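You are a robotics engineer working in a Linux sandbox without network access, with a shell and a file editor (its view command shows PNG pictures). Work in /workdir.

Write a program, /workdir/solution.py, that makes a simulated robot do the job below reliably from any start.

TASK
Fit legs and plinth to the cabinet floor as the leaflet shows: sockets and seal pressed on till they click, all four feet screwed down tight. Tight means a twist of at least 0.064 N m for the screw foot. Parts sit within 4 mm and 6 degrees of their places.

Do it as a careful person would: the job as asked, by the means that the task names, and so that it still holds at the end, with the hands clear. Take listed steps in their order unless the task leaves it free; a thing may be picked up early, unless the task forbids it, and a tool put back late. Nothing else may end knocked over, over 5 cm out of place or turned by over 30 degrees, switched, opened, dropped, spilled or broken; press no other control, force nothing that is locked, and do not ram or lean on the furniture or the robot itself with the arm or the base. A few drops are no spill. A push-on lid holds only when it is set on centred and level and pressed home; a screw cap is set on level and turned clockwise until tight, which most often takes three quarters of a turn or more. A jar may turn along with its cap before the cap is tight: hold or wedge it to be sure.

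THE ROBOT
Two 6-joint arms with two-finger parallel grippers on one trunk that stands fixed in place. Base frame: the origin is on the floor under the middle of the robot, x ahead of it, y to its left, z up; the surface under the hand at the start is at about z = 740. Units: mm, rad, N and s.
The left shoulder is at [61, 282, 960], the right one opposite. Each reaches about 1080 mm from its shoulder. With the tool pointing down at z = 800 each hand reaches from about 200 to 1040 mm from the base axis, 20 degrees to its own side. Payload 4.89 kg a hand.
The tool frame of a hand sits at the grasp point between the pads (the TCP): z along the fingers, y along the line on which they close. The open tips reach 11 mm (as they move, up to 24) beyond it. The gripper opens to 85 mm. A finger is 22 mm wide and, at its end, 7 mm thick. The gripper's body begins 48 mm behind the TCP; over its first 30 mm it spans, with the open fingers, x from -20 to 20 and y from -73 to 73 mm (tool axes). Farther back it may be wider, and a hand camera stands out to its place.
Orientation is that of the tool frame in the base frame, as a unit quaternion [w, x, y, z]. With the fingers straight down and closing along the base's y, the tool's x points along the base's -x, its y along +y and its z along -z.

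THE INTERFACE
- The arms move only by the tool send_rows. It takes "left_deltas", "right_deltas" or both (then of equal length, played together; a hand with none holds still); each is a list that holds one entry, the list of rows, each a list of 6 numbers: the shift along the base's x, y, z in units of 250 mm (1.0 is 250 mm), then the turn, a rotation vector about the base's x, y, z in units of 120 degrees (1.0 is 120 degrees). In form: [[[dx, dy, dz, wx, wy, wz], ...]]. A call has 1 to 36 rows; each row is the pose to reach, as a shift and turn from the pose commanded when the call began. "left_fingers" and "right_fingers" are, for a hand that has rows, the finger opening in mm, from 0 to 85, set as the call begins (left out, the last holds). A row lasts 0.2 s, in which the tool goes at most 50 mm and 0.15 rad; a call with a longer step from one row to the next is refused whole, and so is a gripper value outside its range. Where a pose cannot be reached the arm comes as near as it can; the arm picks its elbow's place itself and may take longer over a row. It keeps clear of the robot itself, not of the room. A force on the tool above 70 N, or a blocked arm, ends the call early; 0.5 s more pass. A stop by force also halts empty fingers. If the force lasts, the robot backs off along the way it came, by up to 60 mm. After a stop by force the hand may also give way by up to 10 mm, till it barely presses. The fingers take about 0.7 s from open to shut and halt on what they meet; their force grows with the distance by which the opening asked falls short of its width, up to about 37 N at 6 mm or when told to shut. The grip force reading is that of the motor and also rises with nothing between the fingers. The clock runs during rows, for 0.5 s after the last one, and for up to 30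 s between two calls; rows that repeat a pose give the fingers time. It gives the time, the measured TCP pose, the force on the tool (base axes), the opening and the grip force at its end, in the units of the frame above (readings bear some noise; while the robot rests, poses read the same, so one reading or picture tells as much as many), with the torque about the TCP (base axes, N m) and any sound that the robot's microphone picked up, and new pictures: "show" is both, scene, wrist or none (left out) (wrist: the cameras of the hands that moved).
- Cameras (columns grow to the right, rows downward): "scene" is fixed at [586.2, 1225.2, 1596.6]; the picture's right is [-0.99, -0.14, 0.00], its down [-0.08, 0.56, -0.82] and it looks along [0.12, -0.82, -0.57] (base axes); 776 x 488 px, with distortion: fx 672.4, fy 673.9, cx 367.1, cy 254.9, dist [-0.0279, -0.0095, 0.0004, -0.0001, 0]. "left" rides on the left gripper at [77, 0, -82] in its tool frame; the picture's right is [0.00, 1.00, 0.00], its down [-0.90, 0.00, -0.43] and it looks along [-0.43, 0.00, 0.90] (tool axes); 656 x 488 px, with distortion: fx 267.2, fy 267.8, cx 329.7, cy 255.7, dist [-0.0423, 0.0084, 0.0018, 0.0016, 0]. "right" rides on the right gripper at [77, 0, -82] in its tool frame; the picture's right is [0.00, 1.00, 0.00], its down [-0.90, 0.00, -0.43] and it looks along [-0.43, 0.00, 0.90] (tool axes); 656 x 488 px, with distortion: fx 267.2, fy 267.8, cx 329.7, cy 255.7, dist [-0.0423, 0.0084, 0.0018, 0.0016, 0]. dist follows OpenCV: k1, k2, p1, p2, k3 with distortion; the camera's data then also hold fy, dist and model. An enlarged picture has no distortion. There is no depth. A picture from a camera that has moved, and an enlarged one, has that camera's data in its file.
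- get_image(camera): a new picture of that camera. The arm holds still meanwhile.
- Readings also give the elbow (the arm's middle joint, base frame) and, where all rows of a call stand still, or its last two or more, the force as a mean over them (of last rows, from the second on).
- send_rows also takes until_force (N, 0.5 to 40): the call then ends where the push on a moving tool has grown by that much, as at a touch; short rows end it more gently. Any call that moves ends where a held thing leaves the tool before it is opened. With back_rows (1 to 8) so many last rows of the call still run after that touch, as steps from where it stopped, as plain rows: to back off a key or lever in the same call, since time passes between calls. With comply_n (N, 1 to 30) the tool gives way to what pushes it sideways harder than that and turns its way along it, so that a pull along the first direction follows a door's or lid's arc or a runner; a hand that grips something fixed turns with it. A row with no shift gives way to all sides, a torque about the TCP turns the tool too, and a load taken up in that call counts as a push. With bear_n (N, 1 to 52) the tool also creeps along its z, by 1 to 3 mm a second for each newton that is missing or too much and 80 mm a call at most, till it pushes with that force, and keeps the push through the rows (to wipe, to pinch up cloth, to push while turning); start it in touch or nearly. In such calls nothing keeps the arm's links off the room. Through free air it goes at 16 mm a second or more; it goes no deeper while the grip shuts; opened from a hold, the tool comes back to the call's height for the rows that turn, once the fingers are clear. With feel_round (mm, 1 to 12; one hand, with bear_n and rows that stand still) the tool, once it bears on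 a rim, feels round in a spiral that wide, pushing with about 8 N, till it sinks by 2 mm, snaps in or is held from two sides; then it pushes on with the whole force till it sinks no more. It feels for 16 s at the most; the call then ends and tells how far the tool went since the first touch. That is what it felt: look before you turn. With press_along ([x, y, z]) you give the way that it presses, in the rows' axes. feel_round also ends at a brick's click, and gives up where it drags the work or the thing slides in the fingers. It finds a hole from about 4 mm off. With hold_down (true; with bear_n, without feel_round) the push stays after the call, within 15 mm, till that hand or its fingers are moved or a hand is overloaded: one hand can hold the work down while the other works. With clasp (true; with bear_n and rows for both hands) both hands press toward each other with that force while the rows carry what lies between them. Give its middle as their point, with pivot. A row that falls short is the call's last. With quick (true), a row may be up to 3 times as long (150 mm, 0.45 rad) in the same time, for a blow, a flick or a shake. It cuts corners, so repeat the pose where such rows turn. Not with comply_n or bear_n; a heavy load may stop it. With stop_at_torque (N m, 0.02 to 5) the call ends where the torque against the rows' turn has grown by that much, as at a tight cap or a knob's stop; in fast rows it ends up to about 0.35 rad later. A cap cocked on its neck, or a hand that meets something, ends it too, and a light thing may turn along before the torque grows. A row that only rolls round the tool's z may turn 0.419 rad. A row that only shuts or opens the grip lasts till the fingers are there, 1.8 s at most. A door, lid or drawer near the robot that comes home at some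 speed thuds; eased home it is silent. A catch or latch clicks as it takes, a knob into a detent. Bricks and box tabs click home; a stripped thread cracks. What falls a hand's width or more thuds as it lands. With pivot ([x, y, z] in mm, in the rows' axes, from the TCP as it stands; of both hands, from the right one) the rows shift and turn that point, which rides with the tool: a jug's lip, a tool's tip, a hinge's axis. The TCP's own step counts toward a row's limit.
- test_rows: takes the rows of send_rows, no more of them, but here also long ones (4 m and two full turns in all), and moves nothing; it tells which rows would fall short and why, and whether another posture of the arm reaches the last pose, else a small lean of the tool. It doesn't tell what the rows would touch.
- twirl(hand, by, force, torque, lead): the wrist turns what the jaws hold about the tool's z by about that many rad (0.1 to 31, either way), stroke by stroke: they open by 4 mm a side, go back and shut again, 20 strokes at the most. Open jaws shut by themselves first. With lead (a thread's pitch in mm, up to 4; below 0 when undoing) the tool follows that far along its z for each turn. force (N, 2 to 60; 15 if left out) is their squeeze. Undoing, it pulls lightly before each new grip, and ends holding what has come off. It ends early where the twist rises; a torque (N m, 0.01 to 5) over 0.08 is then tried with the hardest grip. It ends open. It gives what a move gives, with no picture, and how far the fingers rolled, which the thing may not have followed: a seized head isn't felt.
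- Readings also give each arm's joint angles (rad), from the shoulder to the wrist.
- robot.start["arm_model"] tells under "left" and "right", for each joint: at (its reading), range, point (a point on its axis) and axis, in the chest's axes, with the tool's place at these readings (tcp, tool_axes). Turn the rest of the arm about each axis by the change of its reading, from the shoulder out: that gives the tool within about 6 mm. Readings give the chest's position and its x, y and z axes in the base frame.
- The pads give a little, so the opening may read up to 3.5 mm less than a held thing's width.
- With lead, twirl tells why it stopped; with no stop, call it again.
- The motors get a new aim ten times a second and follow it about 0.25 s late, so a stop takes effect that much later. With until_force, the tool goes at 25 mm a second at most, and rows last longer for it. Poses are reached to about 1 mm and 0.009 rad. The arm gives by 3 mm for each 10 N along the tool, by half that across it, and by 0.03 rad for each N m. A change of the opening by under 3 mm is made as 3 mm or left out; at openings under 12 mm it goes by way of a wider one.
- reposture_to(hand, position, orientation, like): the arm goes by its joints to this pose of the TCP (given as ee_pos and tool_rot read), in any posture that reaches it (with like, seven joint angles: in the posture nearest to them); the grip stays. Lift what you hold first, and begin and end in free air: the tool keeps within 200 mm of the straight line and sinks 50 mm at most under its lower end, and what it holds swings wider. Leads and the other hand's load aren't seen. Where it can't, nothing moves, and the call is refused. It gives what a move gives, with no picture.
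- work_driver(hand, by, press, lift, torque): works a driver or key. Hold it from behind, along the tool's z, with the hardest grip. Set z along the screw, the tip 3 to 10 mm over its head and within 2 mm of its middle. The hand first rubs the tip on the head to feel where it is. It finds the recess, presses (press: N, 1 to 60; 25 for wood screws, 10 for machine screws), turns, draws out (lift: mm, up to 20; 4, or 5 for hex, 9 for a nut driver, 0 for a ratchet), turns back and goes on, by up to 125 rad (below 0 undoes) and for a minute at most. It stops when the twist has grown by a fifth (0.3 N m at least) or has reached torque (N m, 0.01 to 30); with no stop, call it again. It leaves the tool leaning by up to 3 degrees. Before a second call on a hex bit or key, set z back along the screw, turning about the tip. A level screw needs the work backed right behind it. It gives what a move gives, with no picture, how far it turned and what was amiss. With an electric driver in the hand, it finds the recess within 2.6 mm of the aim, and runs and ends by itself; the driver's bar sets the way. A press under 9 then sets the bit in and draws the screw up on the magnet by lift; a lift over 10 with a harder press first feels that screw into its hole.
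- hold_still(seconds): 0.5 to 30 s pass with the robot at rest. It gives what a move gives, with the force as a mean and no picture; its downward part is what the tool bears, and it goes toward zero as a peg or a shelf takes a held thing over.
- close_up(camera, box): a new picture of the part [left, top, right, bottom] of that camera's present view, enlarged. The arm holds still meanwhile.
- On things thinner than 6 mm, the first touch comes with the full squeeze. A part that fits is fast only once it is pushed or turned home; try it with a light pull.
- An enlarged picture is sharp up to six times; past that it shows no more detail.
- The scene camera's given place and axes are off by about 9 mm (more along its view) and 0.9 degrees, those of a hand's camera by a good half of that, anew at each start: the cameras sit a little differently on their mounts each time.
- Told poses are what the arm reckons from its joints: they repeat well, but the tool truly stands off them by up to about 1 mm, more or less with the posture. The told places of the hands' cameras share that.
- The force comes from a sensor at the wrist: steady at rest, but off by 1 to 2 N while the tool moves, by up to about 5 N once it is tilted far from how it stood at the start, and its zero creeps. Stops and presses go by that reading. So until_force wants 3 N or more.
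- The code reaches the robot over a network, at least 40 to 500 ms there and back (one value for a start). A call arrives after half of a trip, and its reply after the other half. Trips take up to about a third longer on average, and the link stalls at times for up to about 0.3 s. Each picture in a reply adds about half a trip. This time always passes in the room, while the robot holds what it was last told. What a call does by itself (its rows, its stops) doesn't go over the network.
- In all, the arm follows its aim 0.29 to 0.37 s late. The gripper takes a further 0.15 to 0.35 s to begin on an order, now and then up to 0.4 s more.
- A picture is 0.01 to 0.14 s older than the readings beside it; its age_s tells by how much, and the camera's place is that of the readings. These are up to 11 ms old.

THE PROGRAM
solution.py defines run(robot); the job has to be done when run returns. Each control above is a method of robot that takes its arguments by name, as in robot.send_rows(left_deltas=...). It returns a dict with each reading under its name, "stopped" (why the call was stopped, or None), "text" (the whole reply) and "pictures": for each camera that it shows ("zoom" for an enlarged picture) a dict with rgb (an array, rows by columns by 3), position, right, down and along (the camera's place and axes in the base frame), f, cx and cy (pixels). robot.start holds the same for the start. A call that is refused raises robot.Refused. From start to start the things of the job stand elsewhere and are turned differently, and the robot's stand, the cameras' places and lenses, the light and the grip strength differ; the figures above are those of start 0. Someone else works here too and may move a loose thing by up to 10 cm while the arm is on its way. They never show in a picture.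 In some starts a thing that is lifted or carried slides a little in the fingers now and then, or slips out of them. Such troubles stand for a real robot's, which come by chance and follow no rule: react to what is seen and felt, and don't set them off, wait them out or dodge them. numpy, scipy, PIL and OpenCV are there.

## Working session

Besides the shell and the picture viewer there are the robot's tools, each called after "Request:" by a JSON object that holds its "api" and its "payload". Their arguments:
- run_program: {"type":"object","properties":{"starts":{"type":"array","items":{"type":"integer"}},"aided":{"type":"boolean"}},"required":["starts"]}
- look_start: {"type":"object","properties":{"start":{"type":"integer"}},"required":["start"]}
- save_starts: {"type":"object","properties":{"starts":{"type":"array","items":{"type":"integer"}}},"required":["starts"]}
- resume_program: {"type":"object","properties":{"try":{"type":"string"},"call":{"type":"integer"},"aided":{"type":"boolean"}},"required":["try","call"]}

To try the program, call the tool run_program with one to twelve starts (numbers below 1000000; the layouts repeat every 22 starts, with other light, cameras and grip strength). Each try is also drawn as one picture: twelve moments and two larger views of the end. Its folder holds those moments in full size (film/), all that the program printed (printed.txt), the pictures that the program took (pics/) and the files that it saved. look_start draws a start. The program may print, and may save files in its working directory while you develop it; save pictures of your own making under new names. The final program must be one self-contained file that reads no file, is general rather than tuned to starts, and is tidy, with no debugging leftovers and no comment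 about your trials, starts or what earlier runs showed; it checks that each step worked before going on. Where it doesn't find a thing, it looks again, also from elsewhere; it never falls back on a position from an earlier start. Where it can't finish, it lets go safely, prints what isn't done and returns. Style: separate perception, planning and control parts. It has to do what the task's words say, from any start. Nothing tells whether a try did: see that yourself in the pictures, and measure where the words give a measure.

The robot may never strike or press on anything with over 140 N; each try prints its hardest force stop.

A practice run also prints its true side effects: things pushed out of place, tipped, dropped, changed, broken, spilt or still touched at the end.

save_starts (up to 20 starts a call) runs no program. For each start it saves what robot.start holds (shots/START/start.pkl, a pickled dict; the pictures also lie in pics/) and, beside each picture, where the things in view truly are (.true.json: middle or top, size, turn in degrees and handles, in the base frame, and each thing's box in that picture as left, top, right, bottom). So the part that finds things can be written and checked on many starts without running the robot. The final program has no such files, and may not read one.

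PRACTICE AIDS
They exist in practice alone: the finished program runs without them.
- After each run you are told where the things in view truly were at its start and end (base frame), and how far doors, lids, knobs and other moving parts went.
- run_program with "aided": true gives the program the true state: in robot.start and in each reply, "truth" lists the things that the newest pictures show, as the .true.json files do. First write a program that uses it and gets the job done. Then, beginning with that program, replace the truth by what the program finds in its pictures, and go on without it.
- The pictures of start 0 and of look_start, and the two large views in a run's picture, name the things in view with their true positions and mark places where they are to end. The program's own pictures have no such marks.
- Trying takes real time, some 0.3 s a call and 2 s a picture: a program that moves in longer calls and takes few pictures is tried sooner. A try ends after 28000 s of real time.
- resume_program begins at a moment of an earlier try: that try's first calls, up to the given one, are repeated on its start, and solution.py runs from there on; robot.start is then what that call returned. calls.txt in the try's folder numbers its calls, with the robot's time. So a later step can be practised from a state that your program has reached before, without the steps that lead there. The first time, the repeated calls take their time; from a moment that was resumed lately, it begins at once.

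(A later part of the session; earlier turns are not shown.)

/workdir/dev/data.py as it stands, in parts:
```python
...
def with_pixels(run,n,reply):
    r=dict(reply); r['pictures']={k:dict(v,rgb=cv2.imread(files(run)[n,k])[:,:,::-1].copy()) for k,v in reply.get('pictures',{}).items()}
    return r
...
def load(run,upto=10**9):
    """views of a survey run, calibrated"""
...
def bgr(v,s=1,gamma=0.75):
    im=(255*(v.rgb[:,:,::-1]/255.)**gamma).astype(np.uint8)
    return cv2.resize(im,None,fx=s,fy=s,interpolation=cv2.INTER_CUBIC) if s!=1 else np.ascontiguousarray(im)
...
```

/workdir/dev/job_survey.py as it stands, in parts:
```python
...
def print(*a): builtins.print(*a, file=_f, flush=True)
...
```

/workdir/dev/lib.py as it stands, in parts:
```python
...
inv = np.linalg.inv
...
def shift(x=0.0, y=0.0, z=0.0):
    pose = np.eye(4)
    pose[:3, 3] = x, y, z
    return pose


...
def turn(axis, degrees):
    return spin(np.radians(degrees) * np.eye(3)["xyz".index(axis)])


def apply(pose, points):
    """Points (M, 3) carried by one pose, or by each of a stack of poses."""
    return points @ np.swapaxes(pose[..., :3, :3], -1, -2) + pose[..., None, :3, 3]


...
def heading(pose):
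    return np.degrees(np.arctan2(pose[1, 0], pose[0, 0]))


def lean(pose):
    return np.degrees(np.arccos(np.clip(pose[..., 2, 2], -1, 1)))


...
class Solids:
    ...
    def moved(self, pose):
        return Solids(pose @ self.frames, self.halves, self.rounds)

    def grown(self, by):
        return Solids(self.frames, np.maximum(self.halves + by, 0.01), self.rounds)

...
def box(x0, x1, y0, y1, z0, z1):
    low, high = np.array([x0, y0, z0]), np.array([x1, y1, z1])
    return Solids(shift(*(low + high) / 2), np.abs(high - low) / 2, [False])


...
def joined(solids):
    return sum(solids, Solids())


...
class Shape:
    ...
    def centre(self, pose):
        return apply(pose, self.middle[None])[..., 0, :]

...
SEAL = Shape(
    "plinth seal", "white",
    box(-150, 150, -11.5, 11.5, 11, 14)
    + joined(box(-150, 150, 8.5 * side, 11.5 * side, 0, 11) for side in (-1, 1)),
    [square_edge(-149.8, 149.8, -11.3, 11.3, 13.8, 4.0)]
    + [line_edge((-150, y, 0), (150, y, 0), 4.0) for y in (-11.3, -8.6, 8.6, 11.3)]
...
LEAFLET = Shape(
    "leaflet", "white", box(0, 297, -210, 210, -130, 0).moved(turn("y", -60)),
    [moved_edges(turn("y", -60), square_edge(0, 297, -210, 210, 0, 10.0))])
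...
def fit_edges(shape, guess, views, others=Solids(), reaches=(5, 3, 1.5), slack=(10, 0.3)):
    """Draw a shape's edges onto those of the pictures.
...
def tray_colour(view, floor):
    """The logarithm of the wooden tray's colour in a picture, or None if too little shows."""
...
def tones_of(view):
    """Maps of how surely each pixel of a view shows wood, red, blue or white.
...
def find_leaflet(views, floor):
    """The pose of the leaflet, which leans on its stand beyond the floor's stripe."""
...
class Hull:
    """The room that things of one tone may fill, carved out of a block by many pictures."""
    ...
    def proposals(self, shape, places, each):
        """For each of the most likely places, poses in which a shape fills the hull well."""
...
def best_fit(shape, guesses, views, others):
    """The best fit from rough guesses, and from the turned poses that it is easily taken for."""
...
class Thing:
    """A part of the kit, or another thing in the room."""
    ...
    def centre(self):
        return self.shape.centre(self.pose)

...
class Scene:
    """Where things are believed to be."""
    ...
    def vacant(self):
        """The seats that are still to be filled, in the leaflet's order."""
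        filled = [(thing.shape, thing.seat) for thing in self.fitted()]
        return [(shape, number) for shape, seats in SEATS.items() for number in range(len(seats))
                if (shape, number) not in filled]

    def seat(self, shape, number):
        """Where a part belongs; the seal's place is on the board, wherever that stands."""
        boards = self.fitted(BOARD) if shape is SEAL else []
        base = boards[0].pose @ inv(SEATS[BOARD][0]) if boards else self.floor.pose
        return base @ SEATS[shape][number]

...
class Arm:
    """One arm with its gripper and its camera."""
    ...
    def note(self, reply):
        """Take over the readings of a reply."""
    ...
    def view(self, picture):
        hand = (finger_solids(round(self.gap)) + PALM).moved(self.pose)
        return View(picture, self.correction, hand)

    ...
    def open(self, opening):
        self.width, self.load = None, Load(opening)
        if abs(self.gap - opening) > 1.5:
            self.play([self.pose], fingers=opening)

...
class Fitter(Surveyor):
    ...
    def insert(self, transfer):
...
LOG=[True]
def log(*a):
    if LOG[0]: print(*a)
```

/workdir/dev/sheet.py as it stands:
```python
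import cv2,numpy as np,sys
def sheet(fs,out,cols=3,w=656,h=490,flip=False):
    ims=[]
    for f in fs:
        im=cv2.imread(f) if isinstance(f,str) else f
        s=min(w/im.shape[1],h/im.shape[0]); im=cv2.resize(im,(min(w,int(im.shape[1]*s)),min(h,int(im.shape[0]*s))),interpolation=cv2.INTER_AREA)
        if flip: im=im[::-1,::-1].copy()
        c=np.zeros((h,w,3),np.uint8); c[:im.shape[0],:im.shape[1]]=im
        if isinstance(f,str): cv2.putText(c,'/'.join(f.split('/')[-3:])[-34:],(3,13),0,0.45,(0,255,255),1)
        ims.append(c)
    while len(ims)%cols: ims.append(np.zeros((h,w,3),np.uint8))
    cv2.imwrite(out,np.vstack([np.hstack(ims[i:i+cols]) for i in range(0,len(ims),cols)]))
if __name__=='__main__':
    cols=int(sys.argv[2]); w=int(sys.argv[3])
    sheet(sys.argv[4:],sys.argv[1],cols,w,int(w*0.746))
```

```bash
cd /workdir; sed -n 261,600p src/e_job.py
```

```text
class Fitter(Surveyor):
    """Fits the parts with both arms, one at a time."""

    def __init__(self, robot):
        super().__init__(robot)
        self.carried = None  # the transfer whose thing is in a hand

    def reach(self, arm, tool, opening):
        """Bring an empty hand over a pose, look that nothing has moved, and come down to it."""
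        self.take_turn(arm)
        over = above(arm.kinematics, tool, Load(max(opening, arm.gap)), self.scene.headroom())
        self.fly(arm, over)
        arm.open(opening)
        self.watch(arm)
        if norm(over[:3, 3] - tool[:3, 3]) > 1:
            arm.travel(tool, self.obstacles(arm), wary=True)

    def back_out(self, arm, opening, by=APPROACH):
        arm.open(opening)
        arm.grope(arm.pose @ shift(z=-by), 8)

    def take_hold(self, transfer):
        arm, thing = transfer.arm, transfer.thing
        self.reach(arm, thing.pose @ transfer.grasp @ shift(z=-APPROACH), transfer.openings[0])
        self.inspect(arm, thing, (0.7, 0.015))
        tool = thing.pose @ transfer.grasp
        arm.move(tool @ shift(z=-APPROACH))
        arm.grope(tool, 6)
        log("  at grasp", (arm.pose[:3, 3] - tool[:3, 3]).round(1))  # DEV
        if norm(arm.pose[:3, 3] - tool[:3, 3]) > 3 or not arm.grip(transfer.width):
            log("  gap", arm.gap)  # DEV
            self.scene.spurned.append(tool)
            self.lose(thing)
            self.back_out(arm, transfer.openings[0])
            raise Trouble(f"the hand did not get hold of the {thing.shape.name}")

    def pick(self, transfer):
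        arm, thing = transfer.arm, transfer.thing
        self.take_hold(transfer)
        self.carried, transfer.grasp, thing.jammed = transfer, inv(thing.pose) @ arm.pose, False
        arm.load = Load(transfer.width, thing.shape, transfer.grasp)
        lifted = arm.grope(shift(z=transfer.lift) @ arm.pose, 14)
        log("  lifted", arm.gap, arm.force)  # DEV
        if not lifted or self.check_grasp(transfer) > 9:
            self.abandon(transfer)
            raise Trouble(f"the {thing.shape.name} did not come up with the hand")

    def let_go(self, transfer, rests=()):
        """Open the hand, draw it back and see where the thing has come to rest."""
        arm, thing = transfer.arm, transfer.thing
        thing.pose = rests[0] if rests else arm.pose @ inv(transfer.grasp)
        self.carried = None
        self.back_out(arm, transfer.openings[1])
        if not thing.fast:
            self.inspect(arm, thing, (2, 0.05), rests[1:])

    def abandon(self, transfer):
        """Lower what may be left in a hand till it touches, let go, and have it searched for."""
        arm, thing, self.carried = transfer.arm, transfer.thing, None
        with contextlib.suppress(Trouble):
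            if arm.width:
                arm.grope(shift(z=-250) @ arm.pose, 4)
        thing.pose = arm.pose @ inv(transfer.grasp)
        self.lose(thing)
        self.back_out(arm, transfer.width + 10)

    def set_down(self, transfer):
        arm, over = transfer.arm, shift(z=LIFT) @ transfer.end.pose
        arm.travel(over @ transfer.grasp, self.obstacles(arm, transfer.thing))
        self.check_grasp(transfer)
        arm.move(over @ transfer.grasp)
        if arm.grope(shift(z=6 - LIFT) @ arm.pose, 5):
            arm.grope(shift(z=-14) @ arm.pose, 3, 1.5)
        self.let_go(transfer)

    def push_in(self, transfer, goal):
        """Lower a held part to the goal, feeling for the way; tell whether it has gone in."""
        arm, thing = transfer.arm, transfer.thing
        joint, tool = JOINTS[thing.shape], goal @ transfer.grasp

        def height():
            return arm.pose[2, 3] - tool[2, 3]

        def wiggle():
            angles = np.radians(joint.wiggle) * np.sin(np.linspace(0, 4 * np.pi, 25))
            arm.press(8, [nudge(arm.pose, np.r_[0, 0, 0, angle * UP], goal[:3, 3])
                          for angle in angles])

        def feel():
            arm.press(min(joint.push, 15), feel_round=3)

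        def press():
            for force in np.linspace(16, joint.push, 5):
                if not done():
                    arm.press(force, [arm.pose] * 6)
                    log(f"    {force:.0f} N h {height():.1f}", (arm.force - zero).round(1))  # DEV

        def done():
            thing.fast = joint.snaps and arm.heard(*SNAPS)
            return thing.fast or height() < joint.home

        arm.move(shift(z=transfer.end.rise - 8) @ tool)
        zero = arm.weigh()
        arm.sounds.clear()
        arm.grope(shift(z=-2) @ tool, 4, 3.0)
        log(f"  touch h {height():.1f}", (arm.pose[:3, 3] - tool[:3, 3])[:2].round(1), (arm.force - zero).round(1))  # DEV
        for step in (press, feel, press, wiggle, press) if joint.snaps else (feel, wiggle, feel):
            if done():
                break
            step()
            log(f"  {step.__name__} h {height():.1f}", (arm.pose[:3, 3] - tool[:3, 3])[:2].round(1), (arm.force - zero).round(1))  # DEV
            arm.unload(zero)
            log(f"  unloaded h {height():.1f}", (arm.pose[:3, 3] - tool[:3, 3])[:2].round(1), (arm.force - zero).round(1))  # DEV
        return done() or joint.snaps and height() < joint.entry - 3

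    def insert(self, transfer):
        arm, thing, end = transfer.arm, transfer.thing, transfer.end
        joint = JOINTS[thing.shape]
        for _ in range(3):
            goal = self.locate_seat(transfer)
            stops = np.array([goal, shift(z=end.rise - 8) @ goal]) @ transfer.grasp
            if (arm.kinematics.solve(stops)[1].min() < -1
                    or Load(transfer.width).clearance(stops[0], self.obstacles(arm, thing)) < -2):
                raise Trouble(f"the {thing.shape.name} has slid too far in the fingers")
            arm.move(shift(z=end.rise) @ goal @ transfer.grasp)
            if self.push_in(transfer, goal):
                seat = shift(z=self.scene.seat(thing.shape, end.seat)[2, 3] - goal[2, 3]) @ goal
                rises = (0, 4, 8, 12) if joint.snaps else (0,) if thing.shape is CLIP else ()
                return self.let_go(transfer, [shift(z=rise) @ seat for rise in rises])
            arm.grope(shift(z=stops[1, 2, 3] + 8 - arm.pose[2, 3]) @ arm.pose, 12)
        raise Trouble(f"the {thing.shape.name} does not go in")

    def come_from_above(self, thing, point, pad, opening):
        """Bring a hand close over a point of a thing; returns the arm and its pose at the point."""
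        plan = plan_from_above(self.arms, apply(thing.pose, point[None])[0], pad, opening,
                               self.scene.obstacles(thing))
        if not plan:
            raise Trouble(f"no hand reaches the top of the {thing.shape.name}")
        arm, tool = plan
        log("  from above", arm.side, f"{180 - lean(tool):.0f}")  # DEV
        place = apply(thing.pose, point[None])[0]
        self.reach(arm, raised(arm.kinematics, tool, tool[2, 3] + 45), opening)
        self.inspect(arm, thing, (1.5, 0.015))
        tool = shift(*apply(thing.pose, point[None])[0] - place) @ tool
        arm.move(shift(z=20) @ tool)
        return arm, tool

    def press_home(self, thing, seat):
        """Press a part that has not snapped in yet, with the finger tips on its top."""
        opening = 26 if thing.shape is SOCKET else 0
        top = thing.shape.skin[:, 2].max()
        for along in (0,) if thing.shape is SOCKET else (0, -100, 100, 0):
            arm, tool = self.come_from_above(
                thing, np.array([along, 0, top]),
                lambda slant: (9 * (slant > 2), 0, finger_reach(opening)), opening)
            zero = arm.weigh()
            arm.sounds.clear()
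            arm.grope(shift(z=-10) @ tool, 4, 3.0)
            log(f"  tips touch {arm.pose[2, 3] - tool[2, 3]:.1f}", (arm.force - zero).round(1))  # DEV
            arm.press(52, [arm.pose] * 16)
            log(f"  tips press {arm.pose[2, 3] - tool[2, 3]:.1f}", (arm.force - zero).round(1))  # DEV
            arm.unload(zero)
            thing.fast = arm.heard(*SNAPS)
            self.back_out(arm, opening)
            if thing.fast:
                return
            self.inspect(arm, thing, (2, 0.03))
        thing.jammed = True
        raise Trouble(f"the {thing.shape.name} does not snap in")

    def screw(self, foot, seat):
        """Turn a foot down its thread until it is tight."""
        arm, tool = self.come_from_above(foot, 29 * UP, lambda _: (0, 0, finger_reach(54) - 14), 72)
        left = self.scene.rise_over_seat(foot, seat)
        arm.grope(tool, 6)
        tight, turns = False, 0.0
        arm.sounds.clear()
        for _ in range(8):
            arm.call("twirl", hand=arm.side, by=6.3, force=25, torque=FOOT_TORQUE, lead=FOOT_PITCH)
            rolled = abs(arm.reply.get("fingers rolled", 6.3))
            tight = "twist" in (arm.reply["stopped"] or "") and rolled < 0.5
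            turns += rolled / (2 * np.pi)
            log("  twirl", f"{rolled:.2f}", (arm.pose[:3, 3] - tool[:3, 3]).round(1), arm.force, arm.reply["clock"], [k for k in arm.reply if "left" not in k and "right" not in k] if turns < 1.1 else "")  # DEV
            sunk = shift(z=-min(FOOT_PITCH * turns, left))
            arm.move(sunk @ tool)
            if tight:
                break
        foot.pose = sunk @ foot.pose
        arm.open(72)
        arm.grope(shift(z=20) @ arm.pose, 8)
        arm.move(raised(arm.kinematics, arm.pose, arm.pose[2, 3] + 25))
        self.inspect(arm, foot, (2, 0.03))
        if not tight or self.scene.rise_over_seat(foot, seat) > 3:
            raise Trouble("the screw foot does not come tight")
        foot.fast = True

    def adjust(self, transfer):
        """Shift a fitted part a little, without lifting it."""
        arm, thing = transfer.arm, transfer.thing
        move = transfer.end.pose @ inv(thing.pose)
        log(f"  adjust {thing.shape.name} {arm.side} tilt {180 - lean(transfer.grasp):.0f}", diff(thing.shape, thing.pose, transfer.end.pose))  # DEV
        self.take_hold(transfer)
        with contextlib.suppress(Trouble):
            arm.move(move @ arm.pose)
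        log("  moved", arm.force)  # DEV
        thing.pose = move @ thing.pose
        self.back_out(arm, transfer.openings[1])

    def true_up(self, arm):
        """The clips and the plinth have play; measure them, and shift what stands off its place."""
        self.gauge(arm)
        for _ in range(3):
            transfers = (plan_adjustment(self.arms, self.scene, thing)
                         for thing in self.scene.astray(*PLAY))
            transfer = next(filter(None, transfers), None)
            if not transfer:
                break
            self.adjust(transfer)
            self.gauge(arm)

    def prepare(self, transfer):
        """A long part would hide its seat and its own ends; both are measured beforehand."""
        shape, end = transfer.thing.shape, transfer.end
        if end.seat is not None:
            on_seat = inv(self.scene.seat(shape, end.seat)) @ end.pose
            self.true_up(transfer.arm)
            end.pose = self.scene.seat(shape, end.seat) @ on_seat
        self.examine(transfer.arm, transfer.thing)

    def on_seat(self, shape, seat):
        """The loose part that sits on a seat, if there is one; it may not be fast yet."""
        joint = JOINTS[shape]
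        most = joint.entry + 3 if joint.snaps else 14 if shape is FOOT else 5
        return next((thing for thing in self.scene.loose(shape) if thing.fast
                     or not thing.jammed and self.scene.rise_over_seat(thing, seat) < most), None)

    def advance(self, shape, seat):
        """Take the next step toward filling a seat."""
        if not self.scene.loose(shape):
            raise Trouble(f"no {shape.name} is to be found")
        thing = self.on_seat(shape, seat)
        if thing:
            if shape is FOOT:
                self.screw(thing, seat)
            elif JOINTS[shape].snaps and not thing.fast:
                self.press_home(thing, seat)
            log("  off seat", diff(shape, self.scene.seat(shape, seat), thing.pose))  # DEV
            thing.pose, thing.seat = self.scene.seat(shape, seat), seat
            return
        transfer = plan_transfer(self.arms, self.scene, shape, seat)
        if not transfer:
            for thing in self.scene.loose(shape):
                self.lose(thing)
            raise Trouble(f"no way is found to bring a {shape.name} to its place")
        log(f"{shape.name} {seat} [{CLOCK[0]:.0f} s]: {transfer.arm.side} from", transfer.thing.centre.round(), f"tilt {180 - lean(transfer.grasp):.0f} cost {transfer.cost:.1f}", "rest" if transfer.end.seat is None else "")  # DEV
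        if transfer.thing.shape.long:
            self.prepare(transfer)
        self.pick(transfer)
        if transfer.end.seat is None:
            self.set_down(transfer)
        else:
            self.insert(transfer)

    def empty_hands(self):
        """After a mishap: set down what is still held, or note where it has slipped out."""
        transfer = self.carried
        for attempt in range(3):
            if not self.carried or not transfer.arm.width:
                break
            arm = transfer.arm
            with contextlib.suppress(Trouble):
                arm.grope(raised(arm.kinematics, arm.pose, arm.pose[2, 3] + 30), 10)
                self.check_grasp(transfer)
                obstacles = self.obstacles(arm, transfer.thing)
                rests = (rest for rest in plan_rests(self.scene, transfer)[attempt:]
                         if arm.way_to(shift(z=LIFT) @ rest.tools[0], obstacles))
                for rest in itertools.islice(rests, 1):
                    transfer.end, transfer.openings = rest, (None, rest.crowding(0)[1])
                    self.set_down(transfer)
        if self.carried:
            self.abandon(transfer)

    def work(self):
        """Fill the seats in their order, and put up with a number of mishaps at each."""
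        self.survey()
        self.stale = bool(self.scene.missing())
        steps = collections.Counter()
        while steps[len(self.scene.vacant())] < 16:
            try:
                self.find_lost()
                if not self.scene.vacant():
                    return self.true_up(self.nearest(self.scene.floor.centre))
                self.advance(*self.scene.vacant()[0])
            except Trouble as trouble:
                print(f"Mishap: {trouble}.")
                log("TROUBLE", trouble, CLOCK[0])  # DEV
                steps[len(self.scene.vacant())] += 1
                self.empty_hands()
            steps[len(self.scene.vacant())] += 1
        raise Trouble("the same step has failed again and again")

    def withdraw(self):
        for arm in self.arms if self.scene else ():
            try:
                self.park(arm)
            except Trouble as trouble:
                print("While withdrawing:", trouble)


def shortcomings(scene):
    if not scene:
        return ["no part is fitted"]
    return ([f"{shape.name} {seat + 1} is not fitted" for shape, seat in scene.vacant()]
            + [f"{thing.shape.name} {thing.seat + 1} is off its place"
               for thing in scene.astray(*TOLERANCE)])


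def run(robot):
    fitter = Fitter(robot)
    try:
        fitter.work()
    except Trouble as trouble:
        print(f"Stopped: {trouble}.")
    fitter.withdraw()
    left = shortcomings(fitter.scene)
    print(f"Not done: {', '.join(left)}." if left else "All parts are fitted.")
```

```bash
cd /workdir; for s in 76 78 79; do echo "== $s"; grep -n "plinth seal 0" runs/020_start$s/dev.txt | head -3; n=$(grep -n "plinth seal 0" runs/020_start$s/dev.txt | head -1 | cut -d: -f1); sed -n "$n,+32p" runs/020_start$s/dev.txt | cut -c1-170; done; cat dev/job_drop.py; cat dev/test_refind.py
```

```text
== 76
258:plinth seal 0 [1797 s]: left from [ 845. -235.  766.] tilt 50 cost 5.6 
plinth seal 0 [1797 s]: left from [ 845. -235.  766.] tilt 50 cost 5.6 
  base q 0.69/1545 d[-0.1 -0.  -0.2] r[-0.1  0.  -0. ]
  gauge board q 0.66/1219 d[-1.   0.   0.4] r[ 0.1 -0.4  0.2]
  gauge clip 0 q 0.76/134 d[-0.4  0.8  0. ] r[ 0.   0.  -0.9]
  gauge clip 1 q 0.75/130 d[-1.1  1.3 -0. ] r[-0.   0.   3.1]
  examine q 0.71/830 d[ 0.4 -0.7 -0.5] r[-3.6 -0.1  0. ]
  inspect q 0.83/197 d[-0.2 -0.1  0.7] r[-1.2  0.5 -0.2]
  at grasp [-0.6 -0.1 -0.8]
  lifted 23.2 [ 1.1 -0.5 -1.1]
  in hand q 0.70/156 d[ 0.1 -0.1 -0.4] r[-0.   0.  -0.4]
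DROP plinth seal [829.9, -229.7, 1072.7] 1867.5
    ! []
TROUBLE the left hand has lost what it held 1871.3
  search [ 840. -231. 1055.] ['plinth seal']
  seated? plinth seal q 0.45/226 d[ 2.   0.2 13.1] r[-1.1  2.2 -0.6]
  survey ['plinth seal']
  floor q 0.67/322 d[-0.   0.5  0. ] r[-0.   0.  -0.2]
  seated? plinth seal q 0.37/1881 d[-4.1  0.9 -1.7] r[ 0.  -0.9 -0.1]
TROUBLE no plinth seal is to be found 1944.8
  survey ['plinth seal']
  floor q 0.69/341 d[0.  0.5 0. ] r[-0.   0.  -0.3]
  seated? plinth seal q 0.39/1339 d[ 2.7  0.2 -3.7] r[-0.   7.  -0.2]
TROUBLE no plinth seal is to be found 1995.2
  survey ['plinth seal']
  floor q 0.65/294 d[0.2 0.6 0. ] r[-0.   0.  -0.4]
  seated? plinth seal q 0.41/1843 d[-4.7  0.3  0. ] r[ 0.1  9.3 -0. ]
TROUBLE no plinth seal is to be found 2046.2
  survey ['plinth seal']
  floor q 0.66/310 d[0.3 0.5 0. ] r[-0.   0.  -0.2]
  seated? plinth seal q 0.36/1945 d[ 3.7  0.9 -1.5] r[ 0.1 -2.3 -0. ]
TROUBLE no plinth seal is to be found 2096.7
  survey ['plinth seal']
  floor q 0.72/336 d[0.1 0.5 0. ] r[-0.  -0.  -0.3]
== 78
279:plinth seal 0 [1866 s]: left from [ 794. -286.  766.] tilt 30 cost 5.0 
plinth seal 0 [1866 s]: left from [ 794. -286.  766.] tilt 30 cost 5.0 
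  base q 0.73/1045 d[ 0.2  0.5 -2.1] r[0.  0.  0.2]
  gauge board q 0.68/1364 d[ 0.4 -0.6  0.6] r[-0.1 -3.1 -0.4]
  gauge clip 0 q 0.77/135 d[-1.3 -0.6  0.1] r[0. 0. 1.]
  gauge clip 1 q 0.76/136 d[-0.   0.4  0.1] r[-0.1  0.   0.7]
  examine q 0.75/846 d[ 0.2  0.9 -0.3] r[ 0.8 -0.2  0.2]
  inspect q 0.88/211 d[0.1 0.2 0.4] r[ 0.1  0.2 -0.1]
  at grasp [-0.7  0.4  0.1]
  lifted 23.2 [-0.4 -1.5 -1.7]
  in hand q 0.88/101 d[0. 1. 0.] r[ 0.1 -0.1  0.1]
DROP plinth seal [788.7, -176.4, 989.2] 1938.0
    ! []
TROUBLE the left hand has lost what it held 1941.8
  search [ 828. -189.  963.] ['plinth seal']
  seated? plinth seal q 0.44/631 d[ 3.3 -0.9 -1.1] r[0.2 0.2 0. ]
  survey ['plinth seal']
  floor q 0.69/374 d[0.3 0.1 0. ] r[-0.  0. -0.]
  seated? plinth seal q 0.43/1883 d[ 3.7 -0.4 -1.9] r[-0.1 -0.2 -0.2]
TROUBLE no plinth seal is to be found 2012.3
  survey ['plinth seal']
  floor q 0.70/350 d[ 0.  -0.1  0. ] r[-0.   0.  -0.2]
  seated? plinth seal q 0.43/1326 d[ 2.8 -0.4 -3.8] r[-0.2  7.8 -0.2]
TROUBLE no plinth seal is to be found 2060.2
  survey ['plinth seal']
  floor q 0.72/313 d[0.3 0.  0. ] r[-0.   0.  -0.1]
  seated? plinth seal q 0.47/1104 d[ 4.   0.  -1.7] r[ 0.1 -1.7  0.2]
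TROUBLE no plinth seal is to be found 2108.2
  survey ['plinth seal']
  floor q 0.71/369 d[ 0.2 -0.   0. ] r[-0.   0.  -0.1]
  seated? plinth seal q 0.42/2102 d[ 3.8 -0.1 -2.1] r[ 0.1 -0.1 -0.1]
TROUBLE no plinth seal is to be found 2156.4
  survey ['plinth seal']
  floor q 0.70/346 d[ 0.2 -0.2  0. ] r[-0.   0.  -0.1]
== 79
255:plinth seal 0 [1778 s]: right from [ 795. -385.  767.] tilt 30 cost 2.7 
plinth seal 0 [1778 s]: right from [ 795. -385.  767.] tilt 30 cost 2.7 
  base q 0.76/1605 d[0.2 0.  0. ] r[-0. -0. -0.]
  gauge board q 0.71/1288 d[0.5 1.1 0.3] r[-0.1 -0.3  0.2]
  gauge clip 0 q 0.77/138 d[-0.4 -0.5  0.1] r[ 0.   0.  -0.4]
  gauge clip 1 q 0.80/134 d[-0.4 -0.1  0. ] r[-0.   0.  -0.1]
  examine q 0.86/817 d[ 0.2 -0.3 -0.3] r[0.1 0.1 0. ]
  inspect q 0.83/159 d[-0.   0.6  0.7] r[-0.1 -0.  -0. ]
  at grasp [-0.2  0.6 -0.6]
  lifted 23.1 [-0.1  0.1 -1.4]
  in hand q 0.87/98 d[0.3 1.3 0.5] r[ 0.1 -0.1  0.1]
DROP plinth seal [793.7, -384.9, 948.1] 1840.5
    ! []
TROUBLE the right hand has lost what it held 1844.7
  search [ 798. -384.  929.] ['plinth seal']
  seated? plinth seal q 0.36/291 d[ 2.2 -0.9 -0.8] r[0.5 0.9 0.4]
  survey ['plinth seal']
  floor q 0.72/378 d[-0.6  0.4 -0. ] r[ 0.  -0.  -0.1]
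  seated? plinth seal q 0.43/1857 d[ 3.1  0.4 -3.2] r[ 0.  -0.2 -0.1]
TROUBLE no plinth seal is to be found 1912.9
  survey ['plinth seal']
  floor q 0.75/349 d[-0.6  0.1 -0. ] r[-0.  -0.  -0.1]
  seated? plinth seal q 0.34/1317 d[ 3.2 -0.3 -4. ] r[-0.2  1.  -0.1]
TROUBLE no plinth seal is to be found 1965.5
  survey ['plinth seal']
  floor q 0.77/307 d[-0.6  0.3 -0. ] r[ 0.  -0.  -0.1]
  seated? plinth seal q 0.37/1735 d[ 2.  -0.2 -4.7] r[-0.1  6.7 -0.2]
TROUBLE no plinth seal is to be found 2017.6
  survey ['plinth seal']
  floor q 0.78/381 d[-0.5  0.4 -0. ] r[ 0.  -0.  -0.1]
  seated? plinth seal q 0.43/1871 d[ 3.1  0.2 -3.1] r[ 0.   0.2 -0.1]
TROUBLE no plinth seal is to be found 2070.9
  survey ['plinth seal']
  floor q 0.75/349 d[-0.5  0.2 -0. ] r[-0.  -0.  -0.1]


class _Dropper:
    """Dev only: lets go of some carried parts on the way, unknown to the program."""

    def __init__(self, robot):
        self._robot, self.start, self.Refused = robot, robot.start, robot.Refused
        self.rng = np.random.default_rng(int(abs(sum(robot.start["left_ee_pos"]) + sum(robot.start["right_ee_pos"])) * 10))
        kinds = [SOCKET, TUBE, CLIP, FOOT, BOARD, SEAL]
        self.todo = {kinds[k]: self.rng.integers(len(SEATS[kinds[k]])) for k in self.rng.choice(6, DROPS, False, np.array(WEIGHTS) / sum(WEIGHTS))}
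        self.fitter, self.transfer, self.left = None, None, None
        log("DROPS", {s.name: int(n) for s, n in self.todo.items()})

    def __getattr__(self, name):
        return getattr(self._robot, name)

    def send_rows(self, **kw):
        transfer = self.fitter.carried
        side = "left" if "left_deltas" in kw else "right"
        if transfer and transfer.arm.side == side and transfer.arm.width and kw.get("until_force") in (10, 14):
            shape = transfer.thing.shape
            if shape in self.todo and len(self.fitter.scene.fitted(shape)) >= self.todo[shape]:
                if transfer is not self.transfer:
                    way = norm(transfer.end.pose[:3, 3] - transfer.thing.pose[:3, 3])
                    self.transfer, self.left = transfer, self.rng.uniform(30, 45 + way)
                rows = np.array(kw[side + "_deltas"][0])
                done = np.cumsum(norm(np.diff(np.r_[[[0, 0, 0]], rows[:, :3]], axis=0), axis=1)) * 250
                if done[-1] > self.left:
                    count = max(1, int(np.searchsorted(done, self.left)))
                    reply = self._robot.send_rows(**dict(kw, **{side + "_deltas": [rows[:count].tolist()]}))
                    del self.todo[shape]
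                    log("DROP", shape.name, reply[side + "_ee_pos"], reply["clock"])
                    print("[dev] dropped", shape.name)
                    for gap in (min(85, transfer.width + 14), 0):
                        reply = self._robot.send_rows(**{side + "_deltas": [[[0.0] * 6] * 3], side + "_fingers": float(gap)})
                    return dict(reply, stopped="the held thing left the tool")
                self.left -= done[-1]
        return self._robot.send_rows(**kw)


DROPS, WEIGHTS = 2, (1, 1, 1, 1, 1, 1)
_Fitter = Fitter


def Fitter(robot):
    dropper = _Dropper(robot)
    dropper.fitter = _Fitter(dropper)
    return dropper.fitter
"""discover() on a later stretch of a run, with the parts before a given one believed fitted"""
import sys; sys.path.insert(0,'/workdir/dev')
from data import *
def later(run,a,b):
    lib.LOG[0]=False
    views,floor,truth,R=load(run,54); corr={v.side:inv(v.told)@v.pose for v in views}
    arms={s:Arm(R,s) for s in('left','right')}; out=[]
    for n,(name,kw,r) in enumerate(R.log[:b+1]):
        if 'left_ee_pos' in r:
            for x in arms.values(): x.note(r)
        if n>=a and name=='get_image':
            x=arms[kw['camera']]; x.correction=corr[x.side]; out.append(x.view(with_pixels(run,n,r)['pictures'][x.side]))
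    return [v for v in views if not v.zoomed],out,floor,R
for arg in sys.argv[1:]:
    run,a,b,nfit=arg.split(':'); first,views,floor,R=later('runs/'+run,int(a),int(b))
    lib.LOG[0]=False; sc=Scene(floor); sc.discover(first)
    for sh,k in sc.vacant()[:int(nfit)]:
        t=sc.loose(sh)[0]; t.pose=sc.seat(sh,k); t.seat=k
    for t in sc.loose(): sc.things.remove(t)
    lib.LOG[0]=True; print('==',arg,len(views)); t0=time.time(); sc.discover(views); print(sc.floor.pose[:3,3].round(1),heading(sc.floor.pose).round(1),[s.name for s in sc.missing()],len(sc.fitted()),'%.0fs'%(time.time()-t0))
    print('truth floor',[(t['centre'],t['yaw']) for _,_,r in R.log[int(a):int(b)] for t in r.get('truth',[]) if 'floor' in t['name']][:1])
```

```bash
cd /workdir; cat dev/data.py dev/grab_gauges.py dev/rec.py dev/build.py dev/aids.py; ls runs/020_start76 | grep -v "^s[0-9]"
```

```text
import sys,pickle,glob,json,time,os
sys.path.insert(0,'/workdir/dev')
from lib import *
import lib
from sheet import sheet
np.set_printoptions(precision=2,suppress=True,linewidth=170)
class Refused(Exception): pass
@functools.lru_cache(None)
def files(run):
    log=pickle.load(open(run+'/log.pkl','rb')); out={}
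    fs={k:sorted(glob.glob(f'{run}/pics/*_{k}.png'),key=lambda f:int(os.path.basename(f).split('_')[0])) for k in('left','right','scene','zoom')}
    for n,(_,_,r) in enumerate(log):
        for k in r.get('pictures',{}):
            out[n,k]=fs[k].pop(0) if fs[k] else None
    return out
def with_pixels(run,n,reply):
    r=dict(reply); r['pictures']={k:dict(v,rgb=cv2.imread(files(run)[n,k])[:,:,::-1].copy()) for k,v in reply.get('pictures',{}).items()}
    return r
class Replay:
    Refused=Refused
    def __init__(s,run,strict=True):
        s.run=run; s.log=pickle.load(open(run+'/log.pkl','rb')); s.n=0; s.start=with_pixels(run,0,s.log[0][2]); s.strict=strict
    def __getattr__(s,name):
        def call(**kw):
            s.n+=1
            if s.n>=len(s.log): raise SystemExit('end of log')
            nm,k,r=s.log[s.n]
            if nm!=name: raise SystemExit(f'diverged at {s.n}: {name} vs {nm}')
            if 'refused' in r: raise Refused(r['refused'])
            return with_pixels(s.run,s.n,r)
        return call
def load(run,upto=10**9):
    """views of a survey run, calibrated"""
    R=Replay(run); arms={s:Arm(R,s) for s in('left','right')}; views=[]; truth={}
    for n,(name,kw,r) in enumerate(R.log[:upto]):
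        if 'left_ee_pos' in r:
            for a in arms.values(): a.note(r)
        for t in r.get('truth',[]):
            if not any(u['name']==t['name'] and norm(np.subtract(u['centre'],t['centre']))<5 for u in truth.values()): truth[len(truth)]=t
        if name in('get_image','close_up') and kw['camera']!='scene':
            a=arms[kw['camera']]; p=with_pixels(run,n,r)['pictures']; v=a.view(next(iter(p.values()))); v.side=a.side; v.n=n; v.zoomed=name=='close_up'; v.tool=a.pose; v.gap=a.gap; views.append(v)
    start=[arms[s].sample for s in arms]
    fresh=[Arm(R,s) for s in arms]
    floor=find_floor([a.view(R.start['pictures'][a.side]) for a in fresh]+[View(R.start['pictures']['scene'])],770.)
    floors=[]
    for s in('right','left'):
        mine=[v for v in views if v.side==s]
        res=calibrate([v for v in mine if not v.zoomed][:9],floor)
        if res is None: print('no calibration',run,s); continue
        arms[s].correction,floor=res; floors.append(floor)
        for v in mine: v.pose=v.told@res[0]
    return views,blend(floors[0],floors[-1],0.5),list(truth.values()),R
def tru(run):
    n=int(run.split('start')[-1])%22; seen={}
    for f in glob.glob(f'/workdir/shots/{n}/pics/*.true.json'):
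        for t in json.load(open(f))['things']: seen[(t['name'],tuple(t['centre']))]=t
    return list(seen.values())
def draw(view,shape,pose,im,col=(0,255,0),s=1):
    e=shape.outline(apply(inv(pose),view.eye[None])[0]); P=apply(pose,e[:,:3])
    vis=~shape.solids.grown(-0.7).moved(pose).hide(P,view.eye)
    uv,d=view.project(P[vis])
    for u in uv[d>20]: cv2.circle(im,tuple(np.rint(((u+.5)*s-.5)*16).clip(-1e6,1e6).astype(int)),8,col,-1,cv2.LINE_AA,4)
def bgr(v,s=1,gamma=0.75):
    im=(255*(v.rgb[:,:,::-1]/255.)**gamma).astype(np.uint8)
    return cv2.resize(im,None,fx=s,fy=s,interpolation=cv2.INTER_CUBIC) if s!=1 else np.ascontiguousarray(im)
KIND={'leg socket':SOCKET,'leg tube':TUBE,'plinth clip':CLIP,'screw foot':FOOT,'plinth board':BOARD,'plinth seal':SEAL}
def truth_pose(t):
    sh=KIND[t['name']]
    if t['tilt']>0: return None
    yaw=t['yaw']+(90 if sh is CLIP else 0)+(180 if sh is BOARD else 0)
    return shift(*t['centre'])@turn('z',yaw)@shift(*-sh.middle)
def crop(view,shape,pose,size=300,col=(0,255,0),extra=()):
    c,d=view.project(apply(pose,shape.middle[None])); r=shape.radius*view.f/d[0]*1.15; s=size/2/r
    M=np.array([[s,0,size/2-s*c[0,0]],[0,s,size/2-s*c[0,1]]])
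    im=cv2.warpAffine(bgr(view),M,(size,size),flags=cv2.INTER_CUBIC)
    for sh,ps,cl in [(shape,pose,col)]+list(extra):
        if cl is None: continue
        e=sh.outline(apply(inv(ps),view.eye[None])[0]); P=apply(ps,e[:,:3])
        vis=~(sh.solids.grown(-0.7).moved(ps)+view.blockers).hide(P,view.eye)
        for u in view.project(P[vis])[0]@M[:,:2].T+M[:,2]: cv2.circle(im,tuple(np.rint(u*16).clip(-1e6,1e6).astype(int)),10,cl,-1,cv2.LINE_AA,4)
    return im
def toned(views,floor):
    out=[]
    for v in views:
        if v.zoomed: continue
        t=tray_colour(v,floor)
        if t is not None: v.tray=t; v.tones=tones_of(v); out.append(v)
    return out
CORR0={'left':np.array([-2.79,1.32,-0.46,8.57,-0.64,2.18]),'right':np.array([2.59,0.58,-2.65,8.2,-3.24,1.99])}
OFF0={'left':np.array([0.58,-0.52,-0.78]),'right':np.array([0.41,-0.94,-0.37])}
def view0(run,n,side):
    f=glob.glob(f'/workdir/runs/{run}_start0/pics/{n:03d}_*.png')[0]; d=json.load(open(f[:-4]+'.json')); d['rgb']=cv2.imread(f)[:,:,::-1].copy()
    c=CORR0[side]; v=View(d,shift(*c[:3])@spin(c[3:]/1e3)); v.pose=shift(*-OFF0[side])@v.pose; return v
"""replays runs and stores each gauge's views, scene and truth"""
import sys; sys.path.insert(0,'/workdir/dev')
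from data import *
import copy
os.makedirs('/tmp/gauges',exist_ok=True)
lib.LOG[0]=False
for run in sys.argv[1:]:
    R=Replay(run); out=[]
    plain=Scene.gauge
    def hook(self,views):
        truth=[t for _,_,r in R.log[R.n-12:R.n+1] for t in r.get('truth',[])]
        before=(self.floor.pose.copy(),[(t.shape.name,t.pose.copy(),t.seat) for t in self.things])
        ok=plain(self,views)
        for v in views: v.__dict__.pop('blind',None)
        out.append(dict(n=R.n,views=views,before=before,after=(self.floor.pose.copy(),[(t.shape.name,t.pose.copy(),t.seat) for t in self.things]),truth=truth))
        return ok
    Scene.gauge=hook
    try: lib.run(R)
    except SystemExit as e: print(run,e)
    Scene.gauge=plain
    pickle.dump(out,open('/tmp/gauges/'+os.path.basename(run)+'.pkl','wb')); print(run,len(out),R.n,len(R.log),flush=True)


import pickle as _pickle, time as _time, traceback as _traceback

np.set_printoptions(precision=2, suppress=True, linewidth=200)
_devfile = open("dev.txt", "w")


def log(*a):
    print(*a, file=_devfile, flush=True)



class _Recorder:
    """Dev only: logs every call and reply (without pixels) for offline replay."""

    def __init__(self, robot):
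        self._robot, self.start, self.Refused = robot, robot.start, robot.Refused
        self.log = [("start", {}, self._strip(robot.start))]
        self.real = 0.0

    @staticmethod
    def _strip(reply):
        out = dict(reply)
        out["pictures"] = {k: {a: b for a, b in v.items() if a != "rgb"}
                           for k, v in reply.get("pictures", {}).items()}
        return out

    def __getattr__(self, name):
        def call(**kw):
            t = _time.time()
            try:
                reply = getattr(self._robot, name)(**kw)
            except self.Refused as e:
                self.log.append((name, kw, {"refused": str(e)}))
                raise
            self.real += _time.time() - t
            self.log.append((name, kw, self._strip(reply)))
            return reply
        return call


_plain_run = run


def run(robot):
    global REC
    REC = _Recorder(robot)
    t = _time.time()
    try:
        _plain_run(REC)
    except Exception:
        print(_traceback.format_exc()[-700:]); log(_traceback.format_exc())
    finally:
        clock = [r["clock"] for _, _, r in REC.log if "clock" in r][-1]
        pics = sum(len(r.get("pictures", {})) for _, _, r in REC.log)
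        print(f"[dev] real {_time.time() - t:.0f} s (robot {REC.real:.0f}, cpu {_time.process_time():.0f}), "
              f"sim {clock:.0f} s, calls {len(REC.log) - 1}, pictures {pics}")
        _pickle.dump(REC.log, open("log.pkl", "wb"))
"""python3 dev/build.py [job file] : dev build with recorder;  python3 dev/build.py final : clean build"""
import sys,glob
parts=sorted(glob.glob('/workdir/src/*.py'))
extra=sys.argv[1:]
s=''.join(open(p).read() for p in parts)
open('/workdir/dev/lib.py','w').write(s+open('/workdir/dev/aids.py').read()+"\n\nLOG=[True]\ndef log(*a):\n    if LOG[0]: print(*a)\n")
if extra==['final']:
    s=''.join(l for l in s.splitlines(True) if not l.rstrip().endswith('# DEV'))
else:
    s+=''.join(open(p).read() for p in ['/workdir/dev/aids.py']+extra)+open('/workdir/dev/rec.py').read()
open('/workdir/solution.py','w').write(s)
compile(s,'solution.py','exec'); print(len(s.splitlines()),'lines')


def diff(shape, a, b, axes=np.eye(4)):
    twin = min(shape.twins(), key=lambda t: norm(turn_between(a @ t, b)))
    r = axes[:3, :3].T
    return f"d{(r @ (shape.centre(b) - shape.centre(a))).round(1)} r{(r @ np.degrees(turn_between(a @ twin, b))).round(1)}"


_snaps = []


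def snap(name, view, shape, pose):
    im = np.ascontiguousarray((255 * (view.rgb[:, :, ::-1] / 255.) ** 0.7).astype(np.uint8))
    points = apply(pose, shape.outline(apply(inv(pose), view.eye[None])[0])[:, :3])
    seen = ~(shape.solids.grown(-0.7).moved(pose) + view.blockers).hide(points, view.eye)
    uv, d = view.project(points[seen])
    for u in uv[d > 20]:
        cv2.circle(im, tuple(np.rint(u * 16).clip(-1e6, 1e6).astype(int)), 20, (0, 255, 0), -1, cv2.LINE_AA, 4)
    _snaps.append(name)
    cv2.imwrite(f"s{len(_snaps):03d}_{name}_{shape.name.split()[-1]}.jpg", im)


CLOCK = [0]
calls.txt
dev.txt
film
film.png
log.pkl
pics
printed.txt
solution.py
```

```bash
cd /workdir; python3 dev/build.py >/dev/null; cat > /tmp/v1.py <<'E'
import sys; sys.path.insert(0,'/workdir/dev')
from data import *
for s,t0 in ((76,1867.5),(78,1938),(79,1840.5)):
    L=pickle.load(open(f'runs/020_start{s}/log.pkl','rb')); clock=0; out=[]
    for n,(name,kw,r) in enumerate(L):
        clock=r.get('clock',clock)
        if name=='get_image' and t0<clock<t0+80: out.append((n,kw['camera'][0],round(clock)))
    print(s,out)
    print([ (t['centre'],t['yaw'],t['tilt'],t.get('size')) for _,_,r in L[out[0][0]:out[5][0]] for t in r.get('truth',[]) if 'seal' in t['name']][:1])
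E
python3 /tmp/v1.py
```

```text
76 [(653, 'r', 1890), (655, 'r', 1893), (657, 'r', 1895), (659, 'r', 1898), (661, 'r', 1901), (663, 'r', 1903), (665, 'r', 1906), (667, 'r', 1909), (669, 'r', 1911), (671, 'r', 1914), (673, 'r', 1916), (675, 'r', 1919), (679, 'l', 1929), (681, 'l', 1932), (683, 'l', 1934), (685, 'l', 1937), (687, 'l', 1939), (689, 'l', 1942), (691, 'l', 1945)]
[([839.0, -269.0, 773.0], -4.0, 175, [300.0, 23.0, 14.0])]
78 [(705, 'r', 1959), (707, 'r', 1961), (709, 'r', 1964), (711, 'r', 1966), (713, 'r', 1969), (715, 'r', 1972), (717, 'r', 1975), (719, 'r', 1977), (721, 'r', 1980), (723, 'r', 1982), (725, 'r', 1984), (727, 'r', 1987), (731, 'l', 1997), (733, 'l', 2000), (735, 'l', 2002), (737, 'l', 2005), (739, 'l', 2007), (741, 'l', 2009), (743, 'l', 2012)]
[([832.0, -179.0, 759.0], -22.0, 0, [300.0, 23.0, 14.0])]
79 [(634, 'r', 1854), (636, 'r', 1857), (638, 'r', 1860), (640, 'r', 1863), (642, 'r', 1866), (644, 'r', 1870), (646, 'r', 1872), (648, 'r', 1875), (650, 'r', 1878), (652, 'r', 1880), (654, 'r', 1883), (656, 'r', 1886), (660, 'l', 1896), (662, 'l', 1899), (664, 'l', 1902), (666, 'l', 1904), (668, 'l', 1907), (670, 'l', 1910), (672, 'l', 1913)]
[([799.0, -386.0, 766.0], 0.0, 0, [300.0, 23.0, 14.0])]
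```

```bash
cd /workdir; cat > dev/lost.py <<'E'
"""a scene with the first n parts fitted, and the views of a later stretch of a run"""
import sys; sys.path.insert(0,'/workdir/dev')
from data import *
def later(run,a,b):
    lib.LOG[0]=False
    views,floor,truth,R=load(run,54); corr={v.side:inv(v.told)@v.pose for v in views}
    arms={s:Arm(R,s) for s in('left','right')}; out=[]
    for n,(name,kw,r) in enumerate(R.log[:b+1]):
        if 'left_ee_pos' in r:
            for x in arms.values(): x.note(r)
        if n>=a and name=='get_image':
            x=arms[kw['camera']]; x.correction=corr[x.side]; out.append(x.view(with_pixels(run,n,r)['pictures'][x.side]))
    return [v for v in views if not v.zoomed],out,floor,R
def setup(run,a,b,nfit,keep=()):
    first,views,floor,R=later('runs/'+run,a,b)
    sc=Scene(floor)
    for v in first+views: v.tray=tray_colour(v,floor)
    sc.leaflet=Thing(LEAFLET,find_leaflet([v for v in first if v.tray is not None],floor))
    for sh,k in sc.vacant()[:nfit]: sc.things.append(Thing(sh,sc.seat(sh,k),k,True))
    lib.LOG[0]=True
    truth={(t['name'],tuple(t['centre'])):t for _,_,r in R.log[a:b+1] for t in r.get('truth',[])}
    return sc,[v for v in views if v.tray is not None],list(truth.values())
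E
cat > /tmp/v2.py <<'E'
import sys; sys.path.insert(0,'/workdir/dev')
from lost import *
ims=[]
for run,a,b in (('020_start76',653,661),('020_start78',705,713),('020_start79',634,642)):
    sc,views,truth=setup(run,a,b,15)
    t=[t for t in truth if 'seal' in t['name']][0]
    pose=shift(*t['centre'])@turn('z',t['yaw'])@turn('x',t['tilt'])@shift(*-SEAL.middle)
    known=joined(x.solids for x in [sc.leaflet,*sc.things]); floor=sc.floor.pose
    panel = box(-142, 142, -162, 162, -18, 12).moved(floor)
    hull=Hull('white',views,floor,Scene.REGION,known+panel)
    labels,count=ndimage.label(hull.fill>0.5,np.ones((3,3,3))); sizes=np.bincount(labels.ravel())[1:]
    print(run,t['centre'],'floor',floor[:3,3].round(), 'true fit',fit_edges(SEAL,pose,views,(known).grown(-1)).quality)
    for l in 1+np.argsort(-sizes)[:5]:
        P=apply(hull.frame,np.argwhere(labels==l)*4.); print('  lump',len(P),P.min(0).round(),P.max(0).round())
    for g in hull.proposals(SEAL,3,1):
        f=best_fit(SEAL,g,views,known); print('  fit',round(f.quality,2),f.samples,SEAL.centre(f.pose).round(),heading(f.pose).round(),lean(f.pose).round())
    for v in views[1:3]:
        ims+=[cv2.resize(bgr(v),(492,366)),cv2.resize(cv2.cvtColor(np.uint8(tones_of(v)['white']*255),cv2.COLOR_GRAY2BGR),(492,366))]
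cv2.imwrite('/tmp/o.png',np.vstack([np.hstack(ims[i:i+4]) for i in range(0,len(ims),4)]))
E
cd /tmp && OMP_NUM_THREADS=1 bash -c 'cd /workdir; time python3 /tmp/v2.py'
```

```text
020_start76 [839.0, -269.0, 773.0] floor [846. 120. 769.] true fit 0.6542695164622233
020_start78 [832.0, -179.0, 759.0] floor [795.  70. 770.] true fit 0.8996259001913528
020_start79 [799.0, -386.0, 766.0] floor [795. -30. 770.] true fit 0.7683745121333462
real	0m19.742s
user	0m19.386s
sys	0m0.512s
```

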